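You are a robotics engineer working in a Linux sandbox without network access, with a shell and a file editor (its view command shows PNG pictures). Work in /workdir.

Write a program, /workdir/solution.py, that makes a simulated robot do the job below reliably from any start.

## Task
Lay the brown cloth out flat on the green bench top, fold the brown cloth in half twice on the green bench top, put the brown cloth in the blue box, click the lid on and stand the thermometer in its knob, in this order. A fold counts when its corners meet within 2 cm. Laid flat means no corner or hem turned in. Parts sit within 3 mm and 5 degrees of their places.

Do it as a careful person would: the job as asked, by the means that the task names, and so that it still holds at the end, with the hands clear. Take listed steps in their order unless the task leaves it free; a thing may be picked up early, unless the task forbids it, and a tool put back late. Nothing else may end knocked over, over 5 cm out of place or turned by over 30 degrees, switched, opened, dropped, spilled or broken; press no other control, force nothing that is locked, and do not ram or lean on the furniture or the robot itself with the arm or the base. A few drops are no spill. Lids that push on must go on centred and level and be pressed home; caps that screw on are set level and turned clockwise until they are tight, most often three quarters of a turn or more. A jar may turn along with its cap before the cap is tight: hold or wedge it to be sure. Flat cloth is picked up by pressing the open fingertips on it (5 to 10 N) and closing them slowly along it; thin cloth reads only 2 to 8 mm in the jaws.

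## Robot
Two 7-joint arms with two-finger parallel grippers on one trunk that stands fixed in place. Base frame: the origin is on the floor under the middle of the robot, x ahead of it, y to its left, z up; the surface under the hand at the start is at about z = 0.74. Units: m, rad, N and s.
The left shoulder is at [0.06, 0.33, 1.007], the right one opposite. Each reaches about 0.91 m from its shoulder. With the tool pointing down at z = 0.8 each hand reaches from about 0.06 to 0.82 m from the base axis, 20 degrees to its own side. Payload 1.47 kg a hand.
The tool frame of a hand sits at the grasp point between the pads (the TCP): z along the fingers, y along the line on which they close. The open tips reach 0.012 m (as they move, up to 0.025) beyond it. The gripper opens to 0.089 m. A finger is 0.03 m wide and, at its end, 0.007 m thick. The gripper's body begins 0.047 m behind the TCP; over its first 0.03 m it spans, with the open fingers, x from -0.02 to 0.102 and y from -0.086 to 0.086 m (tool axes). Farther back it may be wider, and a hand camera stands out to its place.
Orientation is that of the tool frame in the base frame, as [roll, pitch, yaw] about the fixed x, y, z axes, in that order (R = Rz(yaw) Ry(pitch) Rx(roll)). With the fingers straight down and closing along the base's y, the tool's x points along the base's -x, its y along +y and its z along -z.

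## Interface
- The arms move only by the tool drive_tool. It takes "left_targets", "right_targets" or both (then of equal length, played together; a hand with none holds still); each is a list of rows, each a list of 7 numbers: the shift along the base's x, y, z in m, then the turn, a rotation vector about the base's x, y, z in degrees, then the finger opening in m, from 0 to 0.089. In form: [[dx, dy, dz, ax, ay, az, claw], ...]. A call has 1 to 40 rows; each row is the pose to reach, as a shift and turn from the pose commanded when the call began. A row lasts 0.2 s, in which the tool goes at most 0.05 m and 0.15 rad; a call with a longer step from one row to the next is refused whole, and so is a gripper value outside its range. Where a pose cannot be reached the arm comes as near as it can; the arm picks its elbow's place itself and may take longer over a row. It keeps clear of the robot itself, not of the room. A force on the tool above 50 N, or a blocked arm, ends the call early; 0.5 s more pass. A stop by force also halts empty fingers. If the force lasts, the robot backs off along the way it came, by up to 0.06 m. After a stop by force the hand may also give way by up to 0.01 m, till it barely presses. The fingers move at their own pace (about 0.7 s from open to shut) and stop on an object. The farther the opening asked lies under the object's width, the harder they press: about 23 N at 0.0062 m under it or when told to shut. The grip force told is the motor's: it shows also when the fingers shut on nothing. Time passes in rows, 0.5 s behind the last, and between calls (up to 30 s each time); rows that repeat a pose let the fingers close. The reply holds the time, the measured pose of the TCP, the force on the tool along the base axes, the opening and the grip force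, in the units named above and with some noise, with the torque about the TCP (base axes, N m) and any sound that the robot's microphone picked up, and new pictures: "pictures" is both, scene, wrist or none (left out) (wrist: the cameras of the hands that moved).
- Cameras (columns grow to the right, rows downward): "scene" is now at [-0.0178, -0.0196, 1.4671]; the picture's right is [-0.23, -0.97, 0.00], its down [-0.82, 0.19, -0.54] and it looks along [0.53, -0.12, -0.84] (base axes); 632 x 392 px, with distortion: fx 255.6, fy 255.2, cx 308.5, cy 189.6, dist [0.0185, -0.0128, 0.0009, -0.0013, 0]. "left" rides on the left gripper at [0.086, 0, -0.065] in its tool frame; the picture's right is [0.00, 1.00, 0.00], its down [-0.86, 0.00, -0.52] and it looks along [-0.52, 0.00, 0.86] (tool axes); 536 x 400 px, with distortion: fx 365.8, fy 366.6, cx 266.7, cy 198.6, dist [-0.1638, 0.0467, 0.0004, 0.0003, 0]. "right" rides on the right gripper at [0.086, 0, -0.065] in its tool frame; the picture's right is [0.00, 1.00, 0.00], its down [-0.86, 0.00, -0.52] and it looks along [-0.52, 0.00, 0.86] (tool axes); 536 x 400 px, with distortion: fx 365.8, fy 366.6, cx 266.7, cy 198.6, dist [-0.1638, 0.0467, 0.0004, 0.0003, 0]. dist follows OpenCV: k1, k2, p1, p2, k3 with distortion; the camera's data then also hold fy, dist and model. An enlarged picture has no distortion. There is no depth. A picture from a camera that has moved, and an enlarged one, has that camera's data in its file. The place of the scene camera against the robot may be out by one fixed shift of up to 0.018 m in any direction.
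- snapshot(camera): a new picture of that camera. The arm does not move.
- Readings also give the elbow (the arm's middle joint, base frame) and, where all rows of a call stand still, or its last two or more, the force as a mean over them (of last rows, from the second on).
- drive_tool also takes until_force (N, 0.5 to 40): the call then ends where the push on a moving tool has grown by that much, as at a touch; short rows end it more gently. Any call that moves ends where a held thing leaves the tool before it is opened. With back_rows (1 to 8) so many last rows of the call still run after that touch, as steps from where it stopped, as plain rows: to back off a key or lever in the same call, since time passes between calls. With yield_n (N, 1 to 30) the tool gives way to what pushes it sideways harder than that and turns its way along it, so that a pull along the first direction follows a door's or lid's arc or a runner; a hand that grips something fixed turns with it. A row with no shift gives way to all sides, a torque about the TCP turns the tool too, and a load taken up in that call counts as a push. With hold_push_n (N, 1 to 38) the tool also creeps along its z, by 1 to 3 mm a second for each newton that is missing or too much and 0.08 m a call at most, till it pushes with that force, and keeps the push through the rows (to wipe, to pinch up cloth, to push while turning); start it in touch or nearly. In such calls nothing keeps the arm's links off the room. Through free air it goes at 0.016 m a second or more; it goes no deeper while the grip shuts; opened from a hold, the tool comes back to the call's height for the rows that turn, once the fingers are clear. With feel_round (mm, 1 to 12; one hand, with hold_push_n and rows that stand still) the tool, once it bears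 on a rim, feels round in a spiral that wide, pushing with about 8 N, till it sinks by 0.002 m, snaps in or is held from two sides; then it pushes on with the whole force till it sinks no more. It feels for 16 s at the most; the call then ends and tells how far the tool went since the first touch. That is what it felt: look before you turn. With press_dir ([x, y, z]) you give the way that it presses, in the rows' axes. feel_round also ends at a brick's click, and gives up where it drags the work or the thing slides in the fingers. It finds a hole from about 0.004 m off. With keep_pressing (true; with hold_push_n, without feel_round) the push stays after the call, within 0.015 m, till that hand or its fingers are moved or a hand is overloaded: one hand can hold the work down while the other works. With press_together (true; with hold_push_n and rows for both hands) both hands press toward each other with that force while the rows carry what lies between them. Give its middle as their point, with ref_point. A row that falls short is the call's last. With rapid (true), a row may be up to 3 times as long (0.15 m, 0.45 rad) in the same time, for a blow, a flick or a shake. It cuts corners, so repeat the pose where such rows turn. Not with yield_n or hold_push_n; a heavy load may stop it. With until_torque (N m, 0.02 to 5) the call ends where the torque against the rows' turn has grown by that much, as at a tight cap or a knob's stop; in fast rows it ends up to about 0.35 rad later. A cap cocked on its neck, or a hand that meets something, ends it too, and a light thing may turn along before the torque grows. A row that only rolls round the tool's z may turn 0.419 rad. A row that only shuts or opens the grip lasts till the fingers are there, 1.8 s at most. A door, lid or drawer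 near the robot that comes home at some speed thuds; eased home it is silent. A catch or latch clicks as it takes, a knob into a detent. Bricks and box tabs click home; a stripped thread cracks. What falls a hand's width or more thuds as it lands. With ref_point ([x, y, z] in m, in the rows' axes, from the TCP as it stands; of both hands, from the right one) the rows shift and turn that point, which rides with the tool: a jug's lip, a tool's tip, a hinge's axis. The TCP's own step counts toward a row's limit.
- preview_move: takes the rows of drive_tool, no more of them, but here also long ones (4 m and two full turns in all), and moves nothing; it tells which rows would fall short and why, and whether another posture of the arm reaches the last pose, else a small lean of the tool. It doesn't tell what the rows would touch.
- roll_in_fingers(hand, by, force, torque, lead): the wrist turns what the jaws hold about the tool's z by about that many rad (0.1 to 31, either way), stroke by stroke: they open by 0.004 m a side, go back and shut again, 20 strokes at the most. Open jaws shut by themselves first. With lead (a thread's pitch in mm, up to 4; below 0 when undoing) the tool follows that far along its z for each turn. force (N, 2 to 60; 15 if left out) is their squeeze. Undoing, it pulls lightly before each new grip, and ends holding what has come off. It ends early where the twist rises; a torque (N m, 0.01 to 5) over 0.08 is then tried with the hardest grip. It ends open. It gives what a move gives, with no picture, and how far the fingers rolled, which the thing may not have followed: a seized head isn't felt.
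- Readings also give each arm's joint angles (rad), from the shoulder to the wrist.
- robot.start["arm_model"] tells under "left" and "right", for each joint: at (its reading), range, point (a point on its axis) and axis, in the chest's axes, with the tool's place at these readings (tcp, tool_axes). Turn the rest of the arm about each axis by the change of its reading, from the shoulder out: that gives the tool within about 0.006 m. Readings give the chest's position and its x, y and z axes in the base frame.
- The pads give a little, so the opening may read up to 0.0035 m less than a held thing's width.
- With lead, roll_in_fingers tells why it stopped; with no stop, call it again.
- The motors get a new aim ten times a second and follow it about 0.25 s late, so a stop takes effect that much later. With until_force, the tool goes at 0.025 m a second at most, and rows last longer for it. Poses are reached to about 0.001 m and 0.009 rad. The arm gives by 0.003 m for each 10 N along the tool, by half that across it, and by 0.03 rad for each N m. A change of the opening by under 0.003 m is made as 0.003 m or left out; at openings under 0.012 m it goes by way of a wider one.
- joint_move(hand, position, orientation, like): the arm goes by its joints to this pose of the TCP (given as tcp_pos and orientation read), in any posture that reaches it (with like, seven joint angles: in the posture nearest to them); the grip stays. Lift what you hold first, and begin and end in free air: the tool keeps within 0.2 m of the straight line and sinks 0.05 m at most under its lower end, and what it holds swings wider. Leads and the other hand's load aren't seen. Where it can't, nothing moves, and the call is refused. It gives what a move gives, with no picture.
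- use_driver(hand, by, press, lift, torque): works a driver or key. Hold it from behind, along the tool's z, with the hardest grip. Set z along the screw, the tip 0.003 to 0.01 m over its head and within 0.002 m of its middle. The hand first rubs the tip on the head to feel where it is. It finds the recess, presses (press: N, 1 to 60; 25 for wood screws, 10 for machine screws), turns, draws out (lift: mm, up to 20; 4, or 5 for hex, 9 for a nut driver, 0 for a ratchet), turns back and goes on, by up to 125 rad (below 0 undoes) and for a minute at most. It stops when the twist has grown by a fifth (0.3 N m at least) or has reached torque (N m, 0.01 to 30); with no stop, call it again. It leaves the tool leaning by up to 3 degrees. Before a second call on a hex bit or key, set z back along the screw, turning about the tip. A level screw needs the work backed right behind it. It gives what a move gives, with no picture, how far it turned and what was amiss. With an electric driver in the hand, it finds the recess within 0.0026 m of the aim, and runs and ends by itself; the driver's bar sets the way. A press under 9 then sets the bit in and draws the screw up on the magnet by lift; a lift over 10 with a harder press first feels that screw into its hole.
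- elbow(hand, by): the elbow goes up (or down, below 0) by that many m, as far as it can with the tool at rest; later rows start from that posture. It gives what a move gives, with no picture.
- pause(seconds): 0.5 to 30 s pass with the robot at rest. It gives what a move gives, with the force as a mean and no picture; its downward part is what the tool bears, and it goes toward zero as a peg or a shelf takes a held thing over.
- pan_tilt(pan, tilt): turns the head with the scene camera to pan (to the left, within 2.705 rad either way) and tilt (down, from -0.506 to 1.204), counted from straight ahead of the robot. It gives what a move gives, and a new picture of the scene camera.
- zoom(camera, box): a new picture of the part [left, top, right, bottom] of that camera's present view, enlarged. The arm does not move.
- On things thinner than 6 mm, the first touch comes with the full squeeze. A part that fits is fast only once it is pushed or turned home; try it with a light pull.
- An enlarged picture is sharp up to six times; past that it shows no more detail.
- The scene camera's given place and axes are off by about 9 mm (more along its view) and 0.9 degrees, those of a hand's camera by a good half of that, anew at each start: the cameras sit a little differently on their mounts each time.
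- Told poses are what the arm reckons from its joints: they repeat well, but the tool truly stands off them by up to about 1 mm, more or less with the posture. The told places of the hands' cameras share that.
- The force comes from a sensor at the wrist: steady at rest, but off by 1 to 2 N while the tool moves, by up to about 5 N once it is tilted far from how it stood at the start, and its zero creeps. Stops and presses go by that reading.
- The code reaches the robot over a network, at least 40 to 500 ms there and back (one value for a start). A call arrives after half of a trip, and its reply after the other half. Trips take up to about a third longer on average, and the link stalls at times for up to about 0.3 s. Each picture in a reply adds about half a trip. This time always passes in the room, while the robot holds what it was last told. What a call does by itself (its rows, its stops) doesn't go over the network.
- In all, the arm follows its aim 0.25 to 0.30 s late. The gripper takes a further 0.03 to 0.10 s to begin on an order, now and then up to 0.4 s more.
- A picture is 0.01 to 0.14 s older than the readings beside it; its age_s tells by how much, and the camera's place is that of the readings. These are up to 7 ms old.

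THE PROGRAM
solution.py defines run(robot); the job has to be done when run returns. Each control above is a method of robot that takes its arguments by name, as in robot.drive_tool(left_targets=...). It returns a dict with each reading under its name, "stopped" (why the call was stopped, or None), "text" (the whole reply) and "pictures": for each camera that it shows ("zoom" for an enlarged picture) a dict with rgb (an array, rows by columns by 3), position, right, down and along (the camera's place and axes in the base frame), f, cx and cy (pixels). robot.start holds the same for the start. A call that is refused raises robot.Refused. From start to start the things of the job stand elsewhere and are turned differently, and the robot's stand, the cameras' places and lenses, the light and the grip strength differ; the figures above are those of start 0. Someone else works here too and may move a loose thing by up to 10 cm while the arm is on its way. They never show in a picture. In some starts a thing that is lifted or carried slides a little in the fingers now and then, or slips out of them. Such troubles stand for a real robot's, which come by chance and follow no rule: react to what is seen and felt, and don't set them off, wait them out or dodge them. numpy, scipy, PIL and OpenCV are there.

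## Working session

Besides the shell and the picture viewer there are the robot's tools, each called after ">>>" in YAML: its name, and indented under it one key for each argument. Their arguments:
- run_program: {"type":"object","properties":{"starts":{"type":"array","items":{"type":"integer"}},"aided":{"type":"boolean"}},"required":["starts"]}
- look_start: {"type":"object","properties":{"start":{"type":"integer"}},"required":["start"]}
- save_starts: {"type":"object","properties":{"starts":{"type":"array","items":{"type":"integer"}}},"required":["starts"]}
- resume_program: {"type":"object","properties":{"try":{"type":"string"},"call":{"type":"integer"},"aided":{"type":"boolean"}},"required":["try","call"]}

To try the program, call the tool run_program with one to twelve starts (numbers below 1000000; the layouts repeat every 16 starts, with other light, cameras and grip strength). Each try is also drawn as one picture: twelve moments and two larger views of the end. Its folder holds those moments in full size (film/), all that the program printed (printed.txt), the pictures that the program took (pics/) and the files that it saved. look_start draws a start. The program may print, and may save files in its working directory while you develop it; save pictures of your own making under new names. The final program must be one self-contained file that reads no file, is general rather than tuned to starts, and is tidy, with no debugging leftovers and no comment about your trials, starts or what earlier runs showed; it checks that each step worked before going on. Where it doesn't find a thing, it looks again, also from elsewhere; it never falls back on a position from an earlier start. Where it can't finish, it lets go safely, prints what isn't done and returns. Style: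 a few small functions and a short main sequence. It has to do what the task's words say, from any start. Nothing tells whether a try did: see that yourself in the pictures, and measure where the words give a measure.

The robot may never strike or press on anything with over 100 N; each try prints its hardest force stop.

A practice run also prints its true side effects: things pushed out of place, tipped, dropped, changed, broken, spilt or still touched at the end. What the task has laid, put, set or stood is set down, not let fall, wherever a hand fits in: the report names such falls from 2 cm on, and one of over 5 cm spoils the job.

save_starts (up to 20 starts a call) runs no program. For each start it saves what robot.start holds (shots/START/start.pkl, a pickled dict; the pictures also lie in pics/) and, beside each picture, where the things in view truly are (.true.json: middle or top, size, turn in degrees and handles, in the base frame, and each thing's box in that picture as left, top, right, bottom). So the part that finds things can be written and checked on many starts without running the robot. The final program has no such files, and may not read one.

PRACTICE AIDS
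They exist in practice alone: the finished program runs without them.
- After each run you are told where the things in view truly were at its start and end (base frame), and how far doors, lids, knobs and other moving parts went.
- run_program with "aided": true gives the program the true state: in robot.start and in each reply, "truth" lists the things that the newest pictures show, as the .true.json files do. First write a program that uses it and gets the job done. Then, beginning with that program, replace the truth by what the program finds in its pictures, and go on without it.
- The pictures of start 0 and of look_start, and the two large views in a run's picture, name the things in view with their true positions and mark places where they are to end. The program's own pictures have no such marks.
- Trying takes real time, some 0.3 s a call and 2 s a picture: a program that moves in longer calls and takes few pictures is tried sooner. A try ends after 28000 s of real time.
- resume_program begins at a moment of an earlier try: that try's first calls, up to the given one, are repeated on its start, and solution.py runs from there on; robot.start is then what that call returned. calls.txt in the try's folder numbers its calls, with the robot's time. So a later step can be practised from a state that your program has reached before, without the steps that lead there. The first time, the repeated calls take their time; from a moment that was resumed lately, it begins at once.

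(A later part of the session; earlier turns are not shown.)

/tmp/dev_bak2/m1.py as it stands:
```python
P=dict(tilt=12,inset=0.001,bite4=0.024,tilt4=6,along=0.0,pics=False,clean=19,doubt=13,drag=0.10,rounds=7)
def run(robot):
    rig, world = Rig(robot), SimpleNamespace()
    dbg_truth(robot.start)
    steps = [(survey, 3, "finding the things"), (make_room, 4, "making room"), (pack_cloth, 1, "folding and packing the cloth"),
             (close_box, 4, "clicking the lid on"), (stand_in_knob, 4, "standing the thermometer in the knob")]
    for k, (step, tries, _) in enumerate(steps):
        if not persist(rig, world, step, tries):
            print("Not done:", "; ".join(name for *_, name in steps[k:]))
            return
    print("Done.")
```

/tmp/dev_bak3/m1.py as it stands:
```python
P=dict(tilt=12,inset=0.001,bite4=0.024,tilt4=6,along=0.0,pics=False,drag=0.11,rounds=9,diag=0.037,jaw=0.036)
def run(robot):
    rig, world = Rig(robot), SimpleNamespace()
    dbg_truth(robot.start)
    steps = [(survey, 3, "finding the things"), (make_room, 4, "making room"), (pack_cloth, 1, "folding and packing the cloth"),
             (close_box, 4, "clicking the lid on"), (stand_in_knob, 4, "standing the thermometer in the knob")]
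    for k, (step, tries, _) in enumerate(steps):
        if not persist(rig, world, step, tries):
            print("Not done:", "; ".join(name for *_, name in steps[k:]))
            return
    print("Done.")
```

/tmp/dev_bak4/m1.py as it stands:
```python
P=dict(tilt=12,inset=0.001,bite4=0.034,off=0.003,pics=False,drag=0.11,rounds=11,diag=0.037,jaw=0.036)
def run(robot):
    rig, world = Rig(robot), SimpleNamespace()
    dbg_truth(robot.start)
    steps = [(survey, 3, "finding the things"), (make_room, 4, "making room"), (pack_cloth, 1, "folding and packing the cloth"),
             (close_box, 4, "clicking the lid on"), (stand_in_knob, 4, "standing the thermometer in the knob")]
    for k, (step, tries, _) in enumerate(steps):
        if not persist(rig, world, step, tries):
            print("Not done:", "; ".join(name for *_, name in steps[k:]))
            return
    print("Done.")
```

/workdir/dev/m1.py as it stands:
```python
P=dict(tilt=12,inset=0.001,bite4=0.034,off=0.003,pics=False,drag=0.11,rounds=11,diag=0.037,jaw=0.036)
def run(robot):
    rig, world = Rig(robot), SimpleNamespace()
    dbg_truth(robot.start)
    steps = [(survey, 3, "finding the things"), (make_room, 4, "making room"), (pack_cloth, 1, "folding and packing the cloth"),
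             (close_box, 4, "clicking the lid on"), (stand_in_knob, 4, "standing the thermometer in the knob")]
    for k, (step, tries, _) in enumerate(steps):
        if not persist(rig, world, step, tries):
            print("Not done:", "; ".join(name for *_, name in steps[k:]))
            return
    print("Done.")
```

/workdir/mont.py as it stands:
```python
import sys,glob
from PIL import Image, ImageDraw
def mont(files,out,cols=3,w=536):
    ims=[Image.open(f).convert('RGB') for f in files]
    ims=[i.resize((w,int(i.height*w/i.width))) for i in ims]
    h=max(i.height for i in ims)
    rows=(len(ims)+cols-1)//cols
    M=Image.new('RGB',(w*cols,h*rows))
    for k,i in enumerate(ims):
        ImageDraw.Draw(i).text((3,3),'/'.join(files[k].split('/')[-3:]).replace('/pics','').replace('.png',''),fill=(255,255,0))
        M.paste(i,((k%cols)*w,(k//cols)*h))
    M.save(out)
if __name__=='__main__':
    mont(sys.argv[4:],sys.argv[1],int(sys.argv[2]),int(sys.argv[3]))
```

```bash
cd /workdir && cat dev/outline.py && cat dev/e14.py && cat dev/dbg.py && cat folds.py && cat dig.py && cat ex.sh mk.sh lg.sh
```

```text
# ------------------------------------------------------------------ the cloth's outline

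SPACING = 0.002
FULL = 0.325           # the side of the flat cloth's outline


def cloth_outline(view):
    """The cloth's outline on the bench, counter-clockwise, a point every SPACING; None if it isn't in view."""
    found = blobs(grown(grown(view.mask("brown"), 2), -2), 300)
    if not found:
        return None
    line = view.on_plane(sharpen(view, found[0], (1, -1, 0)), BENCH + 0.002)
    line = gaussian_filter1d(line, 1.5, axis=0, mode="wrap")
    if cv2.contourArea(np.float32(line), oriented=True) < 0:
        line = line[::-1]
    line = np.vstack([line, line[:1]])
    run = np.r_[0, np.cumsum(np.linalg.norm(np.diff(line, axis=0), axis=1))]
    return np.column_stack([np.interp(np.arange(0, run[-1], SPACING), run, c) for c in line.T])


def bend(line, span):
    """The left turn, in degrees, between the chords to `span` points behind and ahead."""
    behind, ahead = line - np.roll(line, span, 0), np.roll(line, -span, 0) - line
    return wrapped(heading(ahead.T) - heading(behind.T))


def roughness(view, line):
    """For each outline point, how strongly the shading changes just inside it: about 0 on flat cloth, 1 on folds."""
    shade = np.log(cv2.GaussianBlur(view.rgb[..., 0].astype(np.float32), (0, 0), 1.5) + 4)
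    scale = view.lens[0, 0] / np.linalg.norm(view.pos - at(line.mean(0), BENCH)) / 1000
    creases = np.hypot(*np.gradient(shade)) * scale * grown(view.mask("brown"), -4)
    chord = np.roll(line, -5, 0) - np.roll(line, 5, 0)
    inward = across(chord.T).T / np.maximum(np.linalg.norm(chord, axis=1, keepdims=True), 1e-6)
    samples = []
    for depth in np.arange(0.004, 0.026, 0.002):
        where = view.pixels(np.column_stack([line + depth * inward, np.full(len(line), BENCH)])).astype(np.float32)
        samples.append(cv2.remap(creases.astype(np.float32), where[None, :, 0], where[None, :, 1], cv2.INTER_LINEAR)[0])
    return np.minimum(gaussian_filter1d(np.max(samples, axis=0), 3, mode="wrap") / 0.08, 1)


def tips(line, rough):
    """The outline's outward tips, each with its two edges' directions and how unlike a free corner it looks."""
    turning = bend(line, 8)
    found = []
    for i in np.flatnonzero((turning > 30) & (turning == maximum_filter1d(turning, 17, mode="wrap"))):
        point = lambda k: line[(i + k) % len(line)]
        ahead, behind = unit(point(14) - point(3)), unit(point(-14) - point(-3))
        angle = np.degrees(np.arccos(ahead @ behind))
        crooked = sum(np.degrees(np.arccos(np.clip(unit(point(24 * s) - point(13 * s)) @ e, -1, 1)))
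                      for s, e in ((1, ahead), (-1, behind)))
        doubt = abs(angle - 90) / 45 + min(crooked, 60) / 120 + 1.5 * rough[np.arange(i - 15, i + 16) % len(line)].mean()
        found.append(SimpleNamespace(index=i, pos=point(0), ahead=ahead, behind=behind, doubt=doubt))
    return found


def quadrangle(line):
    """The four-sided figure that the outline's straight stretches make, counter-clockwise."""
    rough = cv2.boxPoints(cv2.minAreaRect(np.float32(line))).astype(float)
    rough = rough[np.argsort(heading((rough - rough.mean(0)).T))]
    sides = []
    for a, b in zip(rough, np.roll(rough, -1, 0)):
        along, inward = (line - a) @ (b - a) / np.sum((b - a) ** 2), (line - a) @ across(unit(b - a))
        near = line[(abs(along - 0.5) < 0.42) & (inward < 0.04)]
        if len(near) < 10:
            return rough
        fit = cv2.fitLine(np.float32(near * 1000), cv2.DIST_HUBER, 1.5, 0.01, 0.01)[:, 0]
        sides.append(np.r_[across(fit[:2]), across(fit[:2]) @ fit[2:] / 1000])
    pairs = np.stack([np.roll(sides, 1, 0), sides], 1)
    return np.linalg.solve(pairs[..., :2], pairs[..., 2:])[..., 0]


def shape_of(view, line):
    """The cloth as it lies: its outline, the fitted corners, and how well it fills that figure."""
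    corners = quadrangle(line)
    sides = np.linalg.norm(np.roll(corners, -1, 0) - corners, axis=1)
    off = np.array([cv2.pointPolygonTest(np.float32(corners), (float(x), float(y)), True) for x, y in line])
    blunt = np.array([np.linalg.norm(line - c, axis=1).min() for c in corners])
    rough = roughness(view, line)
    return SimpleNamespace(line=line, rough=rough, tips=tips(line, rough), corners=corners, sides=sides, middle=corners.mean(0),
                           blunts=blunt, blunt=blunt.max(), dent=off.max(), bulge=-off.min(), area=cv2.contourArea(np.float32(line)))


def square_round(cloth):
    """The corners of the full-size square that holds the outline and runs along most of its smooth stretches."""
    tangents = heading((np.roll(cloth.line, -4, 0) - np.roll(cloth.line, 4, 0)).T)

    def two_sides(angle):
        run = cloth.line @ direction(angle)
        weight = (1 - 0.7 * cloth.rough) * (abs(wrapped(tangents - angle + 90, 180)) < 20)
        middles = np.linspace(run.max() - FULL / 2, run.min() + FULL / 2, 60)
        scores = np.exp(-((abs(run - middles[:, None]) - FULL / 2) / 0.005) ** 2) @ weight
        return scores.max(), middles[scores.argmax()] * direction(angle)

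    fits = np.array([two_sides(angle) for angle in range(180)], object).reshape(2, 90, 2).sum(0)
    angle = np.argmax(fits[:, 0])
    return slab(np.r_[fits[angle, 1], angle], FULL, 0)[:, :2]
P=dict(tilt=12,inset=0.001,bite4=0.042,off=0.003,off2=0.0,jaw2=0.04,pics=False,drag=0.11,rounds=4,diag=0.037,jaw=0.036,brush=3,lean4=3)
P.update(__P__)
def stroke(rig,hand,rows,force):
    rig.call('drive_tool',hold_push_n=force,press_dir=[0,0,-1],pictures='wrist',**{hand+'_targets':[[float(x),float(y),0,0,0,0,float(g)] for x,y,g in rows]}); rig.grip[hand]=rows[-1][2]
def up(rig,hand,tag):
    rig.go({hand:rig.pose(hand).moved(0.05*UP)},step=0.02,pictures='wrist'); dbg('RESULT',tag); dbg_cloth()
def arch(rig,hand,c,inward,inner,outer,least):
    w0,w1=0.012,inner-outer
    pose=Pose(at(c+(inner-w0/2)*inward,BENCH+TIP),wrist_yaw(hand,heading(inward)+90*SIDE[hand]),-1.0*inward,grip=w0)
    rig.go({hand:[pose.moved(0.04*UP),pose.moved(0.005*UP)]},step=0.02)
    stroke(rig,hand,[(*(-inward*(w-w0)/2),w) for w in [w0]*6+list(np.linspace(w0,w1,6))+[w1]*2],8)
    stroke(rig,hand,[(*(inward*(w1-w)/2),w) for w in list(np.linspace(w1,least,7))+[least]*3],9)
    stroke(rig,hand,[(*(-inward*(w-least)/2),w) for w in list(np.linspace(least,w1,7))+[w1]*2],9)
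    up(rig,hand,('arch',inner,outer,least))
def run(robot):
    rig,world=dbg_resume(robot,__S__)
    cloth=see_cloth(rig,world); c=cloth.corners[cloth.blunts.argmax()]; inward=unit(cloth.middle-c); hand='right'
    brush_corners(rig,world,cloth)
    rig.go({hand:Pose(at(c,0.9),wrist_yaw(hand,heading(inward)+90*SIDE[hand]))},pictures='wrist'); dbg_cloth()
    for v in P['todo']:
        if v[0]=='arch': arch(rig,hand,c,inward,*v[1:])
        if v[0]=='iron':
            pose=Pose(at(c+0.035*inward,BENCH+TIP),wrist_yaw(hand,heading(inward)+90*SIDE[hand]),grip=0.0)
            rig.go({hand:[pose.moved(0.04*UP),pose.moved(0.004*UP)]},step=0.02)
            rig.go({hand:pose.moved(at(-0.024*inward,0.003))},step=0.005)
            stroke(rig,hand,[(0,0,0)]*40,v[1]); up(rig,hand,v)
        if v[0]=='diag':
            pose=Pose(at(c+v[1]*inward,BENCH+TIP),wrist_yaw(hand,heading(inward)+180),grip=v[2])
            rig.go({hand:[pose.moved(0.06*UP),pose.moved(0.005*UP)]},step=0.03)
            stroke(rig,hand,[(0,0,v[2])]*7,8); stroke(rig,hand,[(0,0,v[2]*(1-k/7)) for k in range(1,8)]+[(0,0,0)],8)
            if len(v)>3:
                p=rig.pose(hand); rig.go({hand:[p.moved(0.002*UP,grip=0.013)]},rest=2)
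                rig.go({hand:p.moved(at(-v[3]*inward,0.002),grip=0.013)},step=0.005,pictures='wrist')
                rig.go({hand:rig.pose(hand).but(grip=0.0)},rest=3,pictures='wrist')
            stroke(rig,hand,[(0,0,v[2]*k/7) for k in range(2,8)]+[(0,0,v[2])],5); up(rig,hand,v)
    rig.park(hand); see_cloth(rig,world)

# ---- debug
import time as _time, pickle as _pickle
_T0=_time.time(); TRUTH={}; _N=[0]
np.set_printoptions(precision=4,suppress=True,linewidth=200)
def dbg(*a):
    with open('log.txt','a') as f: print(*a,file=f)
def dbg_truth(r):
    for t in r.get('truth',[]) or []:
        if 'centre' in t or t['name'] not in TRUTH: TRUTH[t['name']]=t
def dbg_call(s,name,args):
    r=s.last; dbg_truth(r)
    import sys
    f=sys._getframe(2); names=[]
    while f and len(names)<3 and f.f_code.co_name!='run':
        if f.f_code.co_name not in('move','call'): names.append(f.f_code.co_name)
        f=f.f_back
    o=f"[{s.robot._n}] {'<'.join(names)} {name if name!='drive_tool' else ''} t={r['time_s']:.1f}"
    for h in('left','right'):
        if h+'_targets' in args or args.get('hand')==h:
            p=s.pose(h)
            o+=f" | {h[0]} {r[h+'_tcp_pos']} y{p.yaw:.0f} l{np.round(p.lean).astype(int).tolist()} F{r[h+'_contact_force']} w{r[h+'_grip_width']}"+(f" q{np.round(r[h+'_joint angles'],1).tolist()}" if 'park' in names or 'reach' in (r['stopped'] or '') else '')
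    extra=[l.replace("the force on the tool changed by as much as was asked; the commanded pose now lies on the row's line, as far along as the tool got","FORCE").replace("out of reach, approached as far as the arm can","SHORT").replace("; it has an f, cx and cy of its own","")[:260] for l in r['text'].split('\n') if not l.startswith(('left_','right_','time_s','chest','head pan','left joints','right joints'))]
    dbg(o,*extra)
def dbg_save(name,obj):
    _N[0]+=1
    obj=[dict(rgb=o.rgb,told=o.told,lens=o.lens,dist=o.dist,pos=o.pos,axes=o.axes,camera=o.camera) if type(o).__name__=='View' else o for o in obj]
    with open(f'{_N[0]:03d}_{name}.pkl','wb') as f: _pickle.dump(obj,f)
def dbg_cloth(tag=''):
    c=TRUTH.get('brown cloth')
    if c:
        k=np.array(c['own_corners']); d=[int(1000*np.linalg.norm(k[i]-k[j])) for i,j in ((0,1),(1,2),(2,3),(3,0),(0,2),(1,3))]
        dbg('   TRUE cloth',tag,c['own_corners'] if not tag else '',c['lies_open'],c['top_z'],'d',d)

def dbg_state(rig,world):
    dbg('STATE',repr({'world':{k:np.asarray(v).tolist() for k,v in vars(world).items()},'mounts':{k:v.tolist() for k,v in rig.mounts.items()}}))
def dbg_resume(robot,S):
    rig=Rig(robot); dbg_truth(robot.start); rig.mounts={k:np.array(v) for k,v in S['mounts'].items()}
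    for h in SIDE:
        rig.grip[h]=0.0 if robot.start[h+'_gripper_force']>5 else min(OPEN,robot.start[h+'_grip_width'])
    return rig,SimpleNamespace(**{k:np.array(v) for k,v in S['world'].items()})

def dbg_true(name):
    t=TRUTH.get({'box':'blue box','lid':'white lid','stand':'thermometer stand'}.get(name,name))
    return (t.get('centre'),t.get('yaw'),t.get('tilt')) if t else ''
# folds.py RUNNO... : true corner offsets after each fold
import sys,re,glob,ast,numpy as np
np.set_printoptions(precision=0,suppress=True)
for r in sys.argv[1:]:
  for d in sorted(glob.glob(f'/workdir/runs/{r}_*'),key=lambda d:int(d.split('start')[1])):
    st=None;prev=None;k=None;w=''
    for l in open(d+'/log.txt'):
        if re.match(r'\[\d+\] pinch<',l): w+=' '+'/'.join('%.1f'%(float(x)*1000) for x in re.findall(r' w(0\.\d+)',l))
        if 'TRUE cloth  [' in l:
            k=np.array(ast.literal_eval(re.search(r'\[\[.*\]\]',l).group(0)))*1000
            if len(k)<4: continue
            D=np.linalg.norm(k[:,None]-k,axis=2); D2=np.linalg.norm(k[:,None,:2]-k[:,:2],axis=2); name=d.split('/')[-1]
            if st==0:
                o=np.argsort(prev[:,0]); b=sorted(o[:2],key=lambda i:prev[i,1]); t=sorted(o[2:],key=lambda i:prev[i,1])
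                a=np.array([np.cos(np.radians(-60)),np.sin(np.radians(-60))]); e=np.array([-a[1],a[0]])
                u=(prev[t[1]]+prev[b[1]]-prev[t[0]]-prev[b[0]])[:2]; u/=np.linalg.norm(u); w+=' shear %3.0f %3.0f'%tuple((prev[t[i],:2]-prev[b[i],:2])@u for i in(0,1))
                print('%-12s fold1%s  top-bottom long (R,L): %3.0f %3.0f  sideways %3.0f %3.0f  z top %s bottom %s  3D %.0f'%(name,w,*[(k[t[i],:2]-k[b[i],:2])@a for i in(0,1)],*[(k[t[i],:2]-k[b[i],:2])@e for i in(0,1)],k[t,2]-741,k[b,2]-741,max(D[t[0],b[0]],D[t[1],b[1]])))
                order=[t[0],b[0],b[1],t[1]]
            elif st in(1,2) and 'order' in dir():
                q=k[order]-k[order].mean(0)
                print('%-12s %s%s  bottom..top x %s y %s z %s  3D %.0f 2D %.0f'%(name,'fold2' if st==1 else 'box  ' if k[:,2].min()>790 else 'miss ',w,q[:,0],q[:,1],k[order,2]-k[:,2].min(),D.max(),D2.max()))
            st=None;w=''
        if l.startswith('STAGE'): st=int(l.split()[1]); prev=k; w=''
import sys,re,glob,ast,numpy as np
for d in sorted(glob.glob(f'/workdir/runs/{sys.argv[1]}_*'),key=lambda d:int(d.split('start')[1])):
    print('==',d.split('/')[-1]); o=''; k=None
    for l in open(d+'/log.txt'):
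        if 'TRUE cloth  [' in l:
            k=np.array(ast.literal_eval(re.search(r'\[\[.*\]\]',l).group(0))); op=re.search(r'\]\] (\S+)',l).group(1)
            if len(k)==4:
                D=np.linalg.norm(k[:,None]-k,axis=2)*1000; z=((k[:,2]-0.741)*1000).round().astype(int).tolist()
                if D.max()<90: T='all %.0f'%D.max()
                elif min(max(D[0,1],D[2,3]),max(D[1,2],D[3,0]))<45 and D.max()>280: T='pairs %.0f'%min(max(D[0,1],D[2,3]),max(D[1,2],D[3,0]))
                else: T='open %s diag %.0f z%s'%(op,min(D[0,2],D[1,3]),z)
            else: T='?'
            if k[:,2].min()>0.79: print('  ',o,'-> box',T,'top',l.split(']]')[1].split()[1]); o=''
        elif l.startswith('STAGE'): print('  ',o,'->',T,'|',seen,'|',l.strip()); o=''
        elif 'SEEN' in l: seen=' '.join(re.findall(r'(?:blunt|dent|bulge) 0\.(\d\d\d)',l))
        elif re.match(r'\[\d+\] pinch<',l): o+=' '+'/'.join('%.1f'%(float(x)*1000) for x in re.findall(r' w(0\.\d+)',l))
        elif l.startswith(('FAILED','LOST')): print('  ',o,l.strip()[:130]); o=''
        elif l.startswith('DONE') and ('close' in l or 'knob' in l): print('  ',l.strip())
#!/bin/bash
# ex.sh main staterun 'dict'
cd /workdir; sed "s/__P__/dict($3)/" dev/$1.py > dev/_e.py; ./mk.sh _e $2
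#!/bin/bash
# mk.sh main [run-with-state]
cd /workdir; cat dev/core.py dev/dbg.py dev/vision.py dev/outline.py dev/survey.py dev/cloth.py dev/lid.py dev/thermo.py dev/job.py dev/$1.py > solution.py
if [ -n "$2" ]; then python3 - "$2" <<'P'
import sys
st=[l[6:].strip() for l in open(f'/workdir/runs/{sys.argv[1]}/log.txt') if l.startswith('STATE')][-1]
s=open('/workdir/solution.py').read().replace('__S__',st); open('/workdir/solution.py','w').write(s)
P
fi
python3 -c "import solution"; date
#!/bin/bash
# lg.sh run from to
awk -v a=$2 -v b=$3 'match($0,/^\[[0-9]+\]/){n=substr($0,2,RLENGTH-2)+0} n>=a&&n<=b' /workdir/runs/$1/log.txt | grep -v -e '^STATE' -e 'snapshot t=' -e 'zoom t=' | sed -e "s/the force on the tool changed by as much as was asked; the commanded pose now lies on the row's line, as far along as the tool got/FORCE/; s/out of reach, approached as far as the arm can/SHORT/; s/np.float64//g; s/array//g; s/, /,/g" | sed -e "s/hardest press of base.*//" | cut -c1-${4:-300}
```

>>> resume_program:
  try: "029_start6"
  call: 97
  aided: true

```text
start 6: the program ran to its end; ended at 257 s after 24 calls; force stops 0; side effects: none; picture: runs/035_start6/film.png
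truly, at the start (base frame, m): brown cloth middle [0.515, 0.082, 0.756], its own corners [[0.569, 0.121, 0.741], [0.618, 0.088, 0.752], [0.45, -0.022, 0.741], [0.506, 0.191, 0.742]], 33% lying open; green bench top top [0.65, 0.05, 0.74], turned -90.0 degrees; blue box top [0.52, -0.275, 0.798], turned -90.0 degrees; thermometer middle [0.492, 0.308, 0.76], turned 58.0 degrees; white lid middle [0.773, 0.264, 0.76], turned -107.0 degrees; blue box middle [0.52, -0.275, 0.791], turned -90.0 degrees; thermometer stand middle [0.38, 0.375, 0.758], turned -90.0 degrees
truly, at the end (base frame, m): brown cloth middle [0.535, 0.073, 0.742], its own corners [[0.383, -0.094, 0.746], [0.369, 0.23, 0.741], [0.687, 0.232, 0.747], [0.684, -0.073, 0.759]], 97% lying open; green bench top top [0.65, 0.05, 0.74], turned -90.0 degrees; blue box top [0.52, -0.275, 0.798], turned -90.0 degrees; thermometer middle [0.492, 0.308, 0.76], turned 58.0 degrees; white lid middle [0.734, 0.443, 0.76], turned -89.0 degrees; thermometer stand middle [0.38, 0.375, 0.758], turned -90.0 degrees; blue box middle [0.52, -0.275, 0.791], turned -90.0 degrees
```

```bash
cd /workdir && ./lg.sh 035_start6 0 100 160 | grep -e RESULT -e TRUE -e SEEN; ls runs/035_start6/pics
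```

```text
   TRUE cloth  [[0.353,-0.071,0.745],[0.344,0.252,0.742],[0.659,0.258,0.746],[0.651,-0.04,0.757]] 0.97 0.757 d [323,315,298,299,449,423]
   SEEN sides [0.3241 0.3204 0.3195 0.326 ] blunt 0.0178 dent 0.0125 bulge 0.0029 area 1.011
   TRUE cloth  [[0.353,-0.071,0.745],[0.344,0.252,0.742],[0.659,0.258,0.746],[0.665,-0.055,0.758]] 0.97 0.758 d [323,315,313,312,449,444]
RESULT ('diag',0.028,0.03)
   TRUE cloth  [[0.363,-0.077,0.746],[0.348,0.247,0.741],[0.666,0.252,0.747],[0.671,-0.06,0.755]] 0.97 0.755 d [324,318,312,308,447,445]
RESULT ('diag',0.037,0.036,0.022)
   TRUE cloth  [[0.383,-0.094,0.746],[0.369,0.23,0.741],[0.687,0.232,0.747],[0.684,-0.073,0.759]] 0.97 0.759 d [324,318,305,302,445,437]
   TRUE cloth  [[0.383,-0.094,0.746],[0.369,0.23,0.741],[0.687,0.232,0.747],[0.684,-0.073,0.759]] 0.97 0.759 d [324,318,305,302,445,437]
   SEEN sides [0.3154 0.3163 0.3255 0.3267] blunt 0.0046 dent 0.0038 bulge 0.0047 area 1.004
124_scene.json
124_scene.png
125_zoom.json
125_zoom.png
131_right.json
131_right.png
134_right.json
134_right.png
135_right.json
135_right.png
136_right.json
136_right.png
137_right.json
137_right.png
139_right.json
139_right.png
141_right.json
141_right.png
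143_right.json
143_right.png
144_right.json
144_right.png
146_right.json
146_right.png
147_right.json
147_right.png
150_scene.json
150_scene.png
151_zoom.json
151_zoom.png
```

```bash
cd /workdir && sed -i 's/    rig.go({hand:rig.pose(hand).moved(0.05\*UP)},step=0.02,pictures=.wrist.); dbg(.RESULT.,tag)/    rig.move({hand:rig.pose(hand).moved(0.05*UP)},step=0.02,pictures="wrist"); dbg("RESULT",tag)/' dev/e14.py && grep -n RESULT dev/e14.py && ./ex.sh e14 029_start6 "todo=[('arch',0.036,0.008,0.013),('arch',0.032,0.005,0.0)]"
```

```text
6:    rig.move({hand:rig.pose(hand).moved(0.05*UP)},step=0.02,pictures="wrist"); dbg("RESULT",tag); dbg_cloth()
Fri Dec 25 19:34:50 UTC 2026
```

>>> resume_program:
  try: "029_start6"
  call: 97
  aided: true

```text
start 6: the program ran to its end; ended at 245 s after 20 calls; force stops 0; side effects: none; picture: runs/036_start6/film.png
truly, at the start (base frame, m): brown cloth middle [0.515, 0.082, 0.756], its own corners [[0.569, 0.121, 0.741], [0.618, 0.088, 0.752], [0.45, -0.022, 0.741], [0.506, 0.191, 0.742]], 33% lying open; green bench top top [0.65, 0.05, 0.74], turned -90.0 degrees; blue box top [0.52, -0.275, 0.798], turned -90.0 degrees; thermometer middle [0.492, 0.308, 0.76], turned 58.0 degrees; white lid middle [0.773, 0.264, 0.76], turned -107.0 degrees; blue box middle [0.52, -0.275, 0.791], turned -90.0 degrees; thermometer stand middle [0.38, 0.375, 0.758], turned -90.0 degrees
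truly, at the end (base frame, m): brown cloth middle [0.512, 0.093, 0.742], its own corners [[0.356, -0.072, 0.746], [0.344, 0.25, 0.741], [0.661, 0.258, 0.746], [0.673, -0.06, 0.751]], 98% lying open; green bench top top [0.65, 0.05, 0.74], turned -90.0 degrees; blue box top [0.52, -0.275, 0.798], turned -90.0 degrees; thermometer middle [0.492, 0.308, 0.76], turned 58.0 degrees; white lid middle [0.734, 0.443, 0.76], turned -89.0 degrees; thermometer stand middle [0.38, 0.375, 0.758], turned -90.0 degrees; blue box middle [0.52, -0.275, 0.791], turned -90.0 degrees
```

```bash
cd /workdir && ./lg.sh 036_start6 0 100 160 | grep -e RESULT -e TRUE -e SEEN; python3 mont.py pics/a.png 4 400 $(ls runs/036_start6/pics/*right.png | head -12)
```

```text
   TRUE cloth  [[0.353,-0.071,0.745],[0.344,0.252,0.742],[0.659,0.258,0.746],[0.651,-0.04,0.757]] 0.97 0.757 d [323,315,298,299,449,423]
   SEEN sides [0.3241 0.3204 0.3195 0.326 ] blunt 0.0179 dent 0.0125 bulge 0.0029 area 1.011
   TRUE cloth  [[0.353,-0.071,0.745],[0.344,0.252,0.742],[0.659,0.258,0.746],[0.666,-0.056,0.758]] 0.97 0.758 d [323,315,314,313,449,445]
RESULT ('arch',0.036,0.008,0.013)
   TRUE cloth  [[0.354,-0.071,0.746],[0.344,0.251,0.741],[0.659,0.258,0.746],[0.673,-0.06,0.753]] 0.98 0.753 d [322,315,318,319,448,452]
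RESULT ('arch',0.032,0.005,0.0)
   TRUE cloth  [[0.356,-0.072,0.746],[0.344,0.25,0.741],[0.661,0.258,0.746],[0.673,-0.06,0.751]] 0.98 0.751 d [322,317,318,317,449,452]
   TRUE cloth  [[0.356,-0.072,0.746],[0.344,0.25,0.741],[0.661,0.258,0.746],[0.673,-0.06,0.751]] 0.98 0.751 d [322,317,318,317,449,452]
   SEEN sides [0.3238 0.3226 0.3228 0.3251] blunt 0.0050 dent 0.0039 bulge 0.0025 area 1.020
```

View /workdir/pics/a.png

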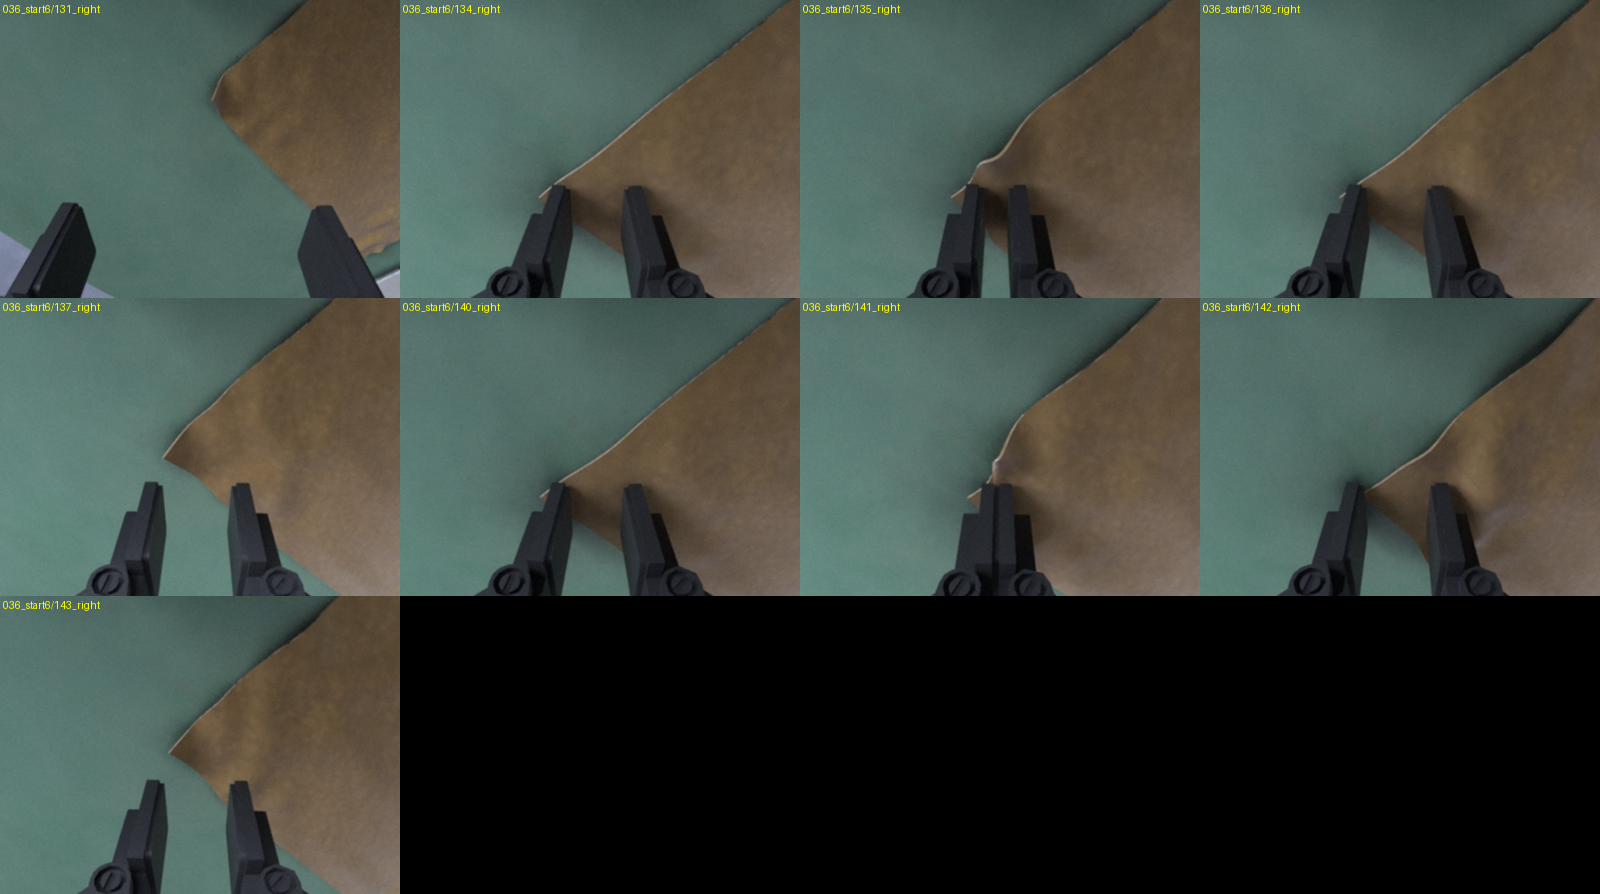

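```bash
cd /workdir && sed -i '1s/.*/P=dict(tilt=12,inset=0.001,bite4=0.042,off=0.003,off2=0.003,jaw2=0.04,pics=False,film=True,drag=0.11,rounds=12,diag=0.037,jaw=0.036,brush=3,lean4=3)/' dev/m1.py && ./mk.sh m1
```

```text
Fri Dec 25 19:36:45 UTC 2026
```

>>> run_program:
  starts: [0,1,2,3,4,5,6,7,8,9,10,11]
  aided: true

```text
start 0: the program ran to its end; ended at 653 s after 278 calls; force stops 0; side effects: none; picture: runs/037_start0/film.png
truly, at the start (base frame, m): brown cloth middle [0.44, -0.105, 0.758], its own corners [[0.477, -0.031, 0.741], [0.545, -0.1, 0.742], [0.331, -0.171, 0.741], [0.345, 0.009, 0.742]], 33% lying open; green bench top top [0.6, -0.1, 0.74], turned -90.0 degrees; blue box top [0.47, -0.425, 0.798], turned -90.0 degrees; thermometer middle [0.311, 0.16, 0.76], turned 68.0 degrees; white lid middle [0.599, 0.144, 0.76], turned 70.0 degrees; blue box middle [0.47, -0.425, 0.791], turned -90.0 degrees; thermometer stand middle [0.33, 0.225, 0.758], turned -90.0 degrees
truly, at the end (base frame, m): brown cloth middle [0.517, -0.079, 0.744], its own corners [[0.414, -0.23, 0.742], [0.418, -0.224, 0.741], [0.694, -0.061, 0.746], [0.686, -0.066, 0.754]], 50% lying open; green bench top top [0.6, -0.1, 0.74], turned -90.0 degrees; blue box top [0.47, -0.425, 0.798], turned -90.0 degrees; thermometer middle [0.311, 0.16, 0.76], turned 68.0 degrees; white lid middle [0.6, 0.284, 0.76], turned 90.0 degrees; blue box middle [0.47, -0.425, 0.791], turned -90.0 degrees; thermometer stand middle [0.33, 0.225, 0.758], turned -90.0 degrees
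Trouble: the cloth does not come out neat
Not done: folding and packing the cloth; clicking the lid on; standing the thermometer in the knob

start 1: the program ran to its end; ended at 464 s after 219 calls; force stops 0; side effects: none; picture: runs/037_start1/film.png
truly, at the start (base frame, m): brown cloth middle [0.533, 0.068, 0.755], its own corners [[0.577, 0.116, 0.741], [0.644, 0.084, 0.744], [0.451, -0.044, 0.741], [0.462, 0.175, 0.742]], 37% lying open; green bench top top [0.65, 0.05, 0.74], turned -90.0 degrees; blue box top [0.52, -0.275, 0.798], turned -90.0 degrees; thermometer middle [0.434, 0.282, 0.76], turned -84.0 degrees; white lid middle [0.706, 0.415, 0.76], turned -58.0 degrees; blue box middle [0.52, -0.275, 0.791], turned -90.0 degrees; thermometer stand middle [0.386, 0.375, 0.758], turned -94.0 degrees
truly, at the end (base frame, m): brown cloth middle [0.524, -0.278, 0.804], its own corners [[0.595, -0.197, 0.801], [0.595, -0.209, 0.805], [0.619, -0.215, 0.799], [0.598, -0.197, 0.799]], 26% lying open; green bench top top [0.65, 0.05, 0.74], turned -90.0 degrees; thermometer middle [0.521, -0.275, 0.868], turned -31.0 degrees; white lid middle [0.52, -0.275, 0.854], turned -90.0 degrees; thermometer stand middle [0.386, 0.375, 0.758], turned -94.0 degrees; blue box middle [0.52, -0.275, 0.791], turned -90.0 degrees
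Trouble: a move was cut short: stopped in row 9 (left hand): the held thing left the tool; the commanded pose is now the measured one
Done.

start 2: the program ran to its end; ended at 105 s after 64 calls; force stops 0; side effects: none; picture: runs/037_start2/film.png
truly, at the start (base frame, m): brown cloth middle [0.513, -0.011, 0.757], its own corners [[0.579, 0.024, 0.741], [0.617, -0.043, 0.747], [0.4, -0.076, 0.741], [0.486, 0.124, 0.741]], 35% lying open; green bench top top [0.7, 0.05, 0.74], turned -90.0 degrees; blue box top [0.57, -0.275, 0.798], turned -90.0 degrees; thermometer middle [0.541, 0.241, 0.76], turned -147.0 degrees; white lid middle [0.756, 0.336, 0.76], turned 8.0 degrees; blue box middle [0.57, -0.275, 0.791], turned -90.0 degrees; thermometer stand middle [0.43, 0.375, 0.758], turned -90.0 degrees
truly, at the end (base frame, m): brown cloth middle [0.513, -0.011, 0.757], its own corners [[0.579, 0.024, 0.741], [0.617, -0.043, 0.747], [0.4, -0.076, 0.741], [0.486, 0.124, 0.741]], 35% lying open; green bench top top [0.7, 0.05, 0.74], turned -90.0 degrees; blue box top [0.57, -0.275, 0.798], turned -90.0 degrees; thermometer middle [0.541, 0.241, 0.76], turned -147.0 degrees; white lid middle [0.756, 0.336, 0.76], turned 8.0 degrees; thermometer stand middle [0.43, 0.375, 0.758], turned -90.0 degrees; blue box middle [0.57, -0.275, 0.791], turned -90.0 degrees
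Trouble: the thermometer does not look as it should
Trouble: the thermometer does not look as it should
Trouble: the thermometer does not look as it should
Trouble: the thermometer does not look as it should
Not done: making room; folding and packing the cloth; clicking the lid on; standing the thermometer in the knob

start 3: the program ran to its end; ended at 722 s after 317 calls; force stops 0; side effects: none; picture: runs/037_start3/film.png
truly, at the start (base frame, m): brown cloth middle [0.485, 0.02, 0.756], its own corners [[0.538, 0.059, 0.741], [0.59, 0.013, 0.741], [0.404, -0.063, 0.741], [0.453, 0.128, 0.742]], 29% lying open; green bench top top [0.65, 0.05, 0.74], turned -90.0 degrees; blue box top [0.52, -0.275, 0.798], turned -90.0 degrees; thermometer middle [0.421, 0.217, 0.76], turned 108.0 degrees; white lid middle [0.707, 0.322, 0.76], turned 110.0 degrees; thermometer stand middle [0.38, 0.375, 0.758], turned -90.0 degrees; blue box middle [0.52, -0.275, 0.791], turned -90.0 degrees
truly, at the end (base frame, m): brown cloth middle [0.517, 0.068, 0.742], its own corners [[0.668, 0.242, 0.747], [0.371, 0.193, 0.748], [0.367, -0.101, 0.748], [0.685, -0.08, 0.748]], 97% lying open; green bench top top [0.65, 0.05, 0.74], turned -90.0 degrees; blue box top [0.52, -0.275, 0.798], turned -90.0 degrees; thermometer middle [0.482, 0.377, 0.76], turned 27.0 degrees; white lid middle [0.708, 0.443, 0.76], turned 90.0 degrees; thermometer stand middle [0.38, 0.375, 0.758], turned -90.0 degrees; blue box middle [0.52, -0.275, 0.791], turned -90.0 degrees
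Trouble: the cloth does not come out neat
Not done: folding and packing the cloth; clicking the lid on; standing the thermometer in the knob

start 4: the program ran to its end; ended at 687 s after 284 calls; force stops 0; side effects: none; picture: runs/037_start4/film.png
truly, at the start (base frame, m): brown cloth middle [0.487, -0.034, 0.757], its own corners [[0.529, 0.016, 0.741], [0.589, -0.031, 0.741], [0.406, -0.157, 0.742], [0.424, 0.081, 0.742]], 33% lying open; green bench top top [0.6, 0.0, 0.74], turned -90.0 degrees; blue box top [0.47, -0.325, 0.798], turned -90.0 degrees; thermometer middle [0.302, 0.284, 0.768], turned 79.0 degrees; white lid middle [0.588, 0.375, 0.76], turned 116.0 degrees; thermometer stand middle [0.324, 0.321, 0.758], turned -111.0 degrees; blue box middle [0.47, -0.325, 0.791], turned -90.0 degrees
truly, at the end (base frame, m): brown cloth middle [0.52, 0.043, 0.742], its own corners [[0.676, -0.123, 0.744], [0.357, -0.102, 0.757], [0.366, 0.212, 0.744], [0.679, 0.198, 0.741]], 97% lying open; green bench top top [0.6, 0.0, 0.74], turned -90.0 degrees; blue box top [0.47, -0.325, 0.798], turned -90.0 degrees; thermometer middle [0.302, 0.284, 0.768], turned 79.0 degrees; white lid middle [0.588, 0.395, 0.76], turned 90.0 degrees; blue box middle [0.47, -0.325, 0.791], turned -90.0 degrees; thermometer stand middle [0.324, 0.321, 0.758], turned -111.0 degrees
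Trouble: the cloth does not come out neat
Not done: folding and packing the cloth; clicking the lid on; standing the thermometer in the knob

start 5: the program ran to its end; ended at 659 s after 310 calls; force stops 0; side effects: none; picture: runs/037_start5/film.png
truly, at the start (base frame, m): brown cloth middle [0.443, -0.038, 0.755], its own corners [[0.5, 0.003, 0.741], [0.547, -0.057, 0.749], [0.336, -0.086, 0.741], [0.395, 0.085, 0.742]], 30% lying open; green bench top top [0.6, 0.0, 0.74], turned -90.0 degrees; blue box top [0.47, -0.325, 0.798], turned -90.0 degrees; thermometer middle [0.325, 0.114, 0.76], turned 130.0 degrees; white lid middle [0.54, 0.387, 0.76], turned 111.0 degrees; thermometer stand middle [0.309, 0.218, 0.758], turned -95.0 degrees; blue box middle [0.47, -0.325, 0.791], turned -90.0 degrees
truly, at the end (base frame, m): brown cloth middle [0.467, -0.328, 0.803], its own corners [[0.533, -0.24, 0.799], [0.537, -0.245, 0.802], [0.538, -0.242, 0.805], [0.546, -0.259, 0.81]], 26% lying open; green bench top top [0.6, 0.0, 0.74], turned -90.0 degrees; thermometer middle [0.47, -0.325, 0.868], turned 116.0 degrees; white lid middle [0.47, -0.325, 0.854], turned 90.0 degrees; blue box middle [0.47, -0.325, 0.791], turned -90.0 degrees; thermometer stand middle [0.309, 0.218, 0.758], turned -95.0 degrees
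Done.

start 6: the program ran to its end; ended at 523 s after 254 calls; force stops 0; side effects: none; picture: runs/037_start6/film.png
truly, at the start (base frame, m): brown cloth middle [0.515, 0.082, 0.756], its own corners [[0.569, 0.121, 0.741], [0.618, 0.088, 0.752], [0.45, -0.022, 0.741], [0.506, 0.191, 0.742]], 33% lying open; green bench top top [0.65, 0.05, 0.74], turned -90.0 degrees; blue box top [0.52, -0.275, 0.798], turned -90.0 degrees; thermometer middle [0.492, 0.308, 0.76], turned 58.0 degrees; white lid middle [0.773, 0.264, 0.76], turned -107.0 degrees; blue box middle [0.52, -0.275, 0.791], turned -90.0 degrees; thermometer stand middle [0.38, 0.375, 0.758], turned -90.0 degrees
truly, at the end (base frame, m): brown cloth middle [0.52, -0.281, 0.804], its own corners [[0.598, -0.208, 0.802], [0.593, -0.207, 0.806], [0.576, -0.18, 0.802], [0.564, -0.182, 0.801]], 26% lying open; green bench top top [0.65, 0.05, 0.74], turned -90.0 degrees; thermometer middle [0.52, -0.275, 0.868], turned 59.0 degrees; white lid middle [0.52, -0.275, 0.854], turned -90.0 degrees; thermometer stand middle [0.38, 0.375, 0.758], turned -90.0 degrees; blue box middle [0.52, -0.275, 0.791], turned -90.0 degrees
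Trouble: a move was cut short: stopped in row 5 (right hand): the held thing left the tool; the commanded pose is now the measured one
Done.

start 7: the program ran to its end; ended at 501 s after 227 calls; force stops 0; side effects: none; picture: runs/037_start7/film.png
truly, at the start (base frame, m): brown cloth middle [0.442, 0.07, 0.758], its own corners [[0.457, 0.14, 0.741], [0.532, 0.1, 0.741], [0.34, -0.013, 0.741], [0.354, 0.171, 0.742]], 31% lying open; green bench top top [0.6, 0.05, 0.74], turned -90.0 degrees; blue box top [0.47, -0.275, 0.798], turned -90.0 degrees; thermometer middle [0.291, 0.289, 0.76], turned -15.0 degrees; white lid middle [0.652, 0.374, 0.76], turned 45.0 degrees; blue box middle [0.47, -0.275, 0.791], turned -90.0 degrees; thermometer stand middle [0.341, 0.375, 0.758], turned -81.0 degrees
truly, at the end (base frame, m): brown cloth middle [0.464, -0.279, 0.803], its own corners [[0.533, -0.195, 0.81], [0.541, -0.211, 0.808], [0.533, -0.191, 0.799], [0.536, -0.196, 0.802]], 26% lying open; green bench top top [0.6, 0.05, 0.74], turned -90.0 degrees; thermometer middle [0.47, -0.276, 0.868], turned -88.0 degrees; white lid middle [0.47, -0.275, 0.854], turned 90.0 degrees; thermometer stand middle [0.341, 0.375, 0.758], turned -81.0 degrees; blue box middle [0.47, -0.275, 0.791], turned -90.0 degrees
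Trouble: a move was cut short: stopped in row 7 (right hand): the held thing left the tool; the commanded pose is now the measured one
Done.

start 8: the program ran to its end; ended at 506 s after 221 calls; force stops 0; side effects: none; picture: runs/037_start8/film.png
truly, at the start (base frame, m): brown cloth middle [0.397, 0.034, 0.757], its own corners [[0.457, 0.062, 0.741], [0.497, -0.005, 0.743], [0.279, 0.01, 0.741], [0.369, 0.16, 0.742]], 31% lying open; green bench top top [0.55, 0.05, 0.74], turned -90.0 degrees; blue box top [0.42, -0.275, 0.798], turned -90.0 degrees; thermometer middle [0.298, 0.465, 0.76], turned 0.0 degrees; white lid middle [0.584, 0.379, 0.76], turned -17.0 degrees; blue box middle [0.42, -0.275, 0.791], turned -90.0 degrees; thermometer stand middle [0.28, 0.375, 0.758], turned -90.0 degrees
truly, at the end (base frame, m): brown cloth middle [0.523, 0.106, 0.744], its own corners [[0.362, -0.031, 0.757], [0.415, 0.187, 0.746], [0.675, 0.263, 0.753], [0.664, -0.055, 0.743]], 81% lying open; green bench top top [0.55, 0.05, 0.74], turned -90.0 degrees; blue box top [0.42, -0.275, 0.798], turned -90.0 degrees; thermometer middle [0.298, 0.465, 0.76], turned 0.0 degrees; white lid middle [0.584, 0.44, 0.76], turned 0.0 degrees; thermometer stand middle [0.28, 0.375, 0.758], turned -90.0 degrees; blue box middle [0.42, -0.275, 0.791], turned -90.0 degrees
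Trouble: the cloth does not come out neat
Not done: folding and packing the cloth; clicking the lid on; standing the thermometer in the knob

start 9: the program ran to its end; ended at 768 s after 329 calls; force stops 0; side effects: none; picture: runs/037_start9/film.png
truly, at the start (base frame, m): brown cloth middle [0.428, 0.004, 0.756], its own corners [[0.463, 0.061, 0.741], [0.537, 0.034, 0.744], [0.334, -0.088, 0.743], [0.336, 0.098, 0.742]], 32% lying open; green bench top top [0.6, 0.05, 0.74], turned -90.0 degrees; blue box top [0.47, -0.275, 0.798], turned -90.0 degrees; thermometer middle [0.362, 0.386, 0.768], turned -112.0 degrees; white lid middle [0.626, 0.288, 0.76], turned 164.0 degrees; blue box middle [0.47, -0.275, 0.791], turned -90.0 degrees; thermometer stand middle [0.372, 0.415, 0.758], turned -94.0 degrees
truly, at the end (base frame, m): brown cloth middle [0.473, -0.281, 0.804], its own corners [[0.548, -0.199, 0.803], [0.54, -0.221, 0.815], [0.558, -0.201, 0.799], [0.55, -0.201, 0.801]], 26% lying open; green bench top top [0.6, 0.05, 0.74], turned -90.0 degrees; thermometer middle [0.47, -0.275, 0.868], turned -26.0 degrees; white lid middle [0.47, -0.275, 0.854], turned 180.0 degrees; thermometer stand middle [0.372, 0.415, 0.758], turned -94.0 degrees; blue box middle [0.47, -0.275, 0.791], turned -90.0 degrees
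Trouble: the knob is not where it was looked for
Done.

start 10: the program ran to its end; ended at 716 s after 298 calls; force stops 0; side effects: none; picture: runs/037_start10/film.png
truly, at the start (base frame, m): brown cloth middle [0.505, 0.051, 0.755], its own corners [[0.572, 0.099, 0.743], [0.612, 0.021, 0.743], [0.38, -0.008, 0.744], [0.436, 0.173, 0.742]], 33% lying open; green bench top top [0.65, 0.05, 0.74], turned -90.0 degrees; blue box top [0.52, -0.275, 0.798], turned -90.0 degrees; thermometer middle [0.445, 0.469, 0.76], turned -170.0 degrees; white lid middle [0.701, 0.223, 0.76], turned 80.0 degrees; thermometer stand middle [0.38, 0.375, 0.758], turned -90.0 degrees; blue box middle [0.52, -0.275, 0.791], turned -90.0 degrees
truly, at the end (base frame, m): brown cloth middle [0.523, -0.279, 0.804], its own corners [[0.606, -0.212, 0.809], [0.612, -0.215, 0.799], [0.605, -0.201, 0.801], [0.594, -0.199, 0.809]], 26% lying open; green bench top top [0.65, 0.05, 0.74], turned -90.0 degrees; thermometer middle [0.521, -0.275, 0.868], turned -173.0 degrees; white lid middle [0.52, -0.275, 0.854], turned 90.0 degrees; thermometer stand middle [0.38, 0.375, 0.758], turned -90.0 degrees; blue box middle [0.52, -0.275, 0.791], turned -90.0 degrees
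Trouble: the knob does not look as it should
Done.

start 11: the program ran to its end; ended at 531 s after 252 calls; force stops 0; side effects: none; picture: runs/037_start11/film.png
truly, at the start (base frame, m): brown cloth middle [0.58, 0.005, 0.756], its own corners [[0.616, 0.06, 0.741], [0.668, 0.025, 0.741], [0.488, -0.059, 0.741], [0.506, 0.12, 0.742]], 31% lying open; green bench top top [0.7, 0.0, 0.74], turned -90.0 degrees; blue box top [0.57, -0.325, 0.798], turned -90.0 degrees; thermometer middle [0.431, 0.18, 0.76], turned 160.0 degrees; white lid middle [0.677, 0.335, 0.76], turned 147.0 degrees; blue box middle [0.57, -0.325, 0.791], turned -90.0 degrees; thermometer stand middle [0.43, 0.325, 0.758], turned -90.0 degrees
truly, at the end (base frame, m): brown cloth middle [0.576, -0.328, 0.803], its own corners [[0.659, -0.249, 0.799], [0.648, -0.26, 0.808], [0.655, -0.252, 0.804], [0.654, -0.248, 0.802]], 25% lying open; green bench top top [0.7, 0.0, 0.74], turned -90.0 degrees; thermometer middle [0.57, -0.326, 0.868], turned 78.0 degrees; white lid middle [0.57, -0.325, 0.854], turned -180.0 degrees; thermometer stand middle [0.43, 0.325, 0.758], turned -90.0 degrees; blue box middle [0.57, -0.325, 0.791], turned -90.0 degrees
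Done.
```

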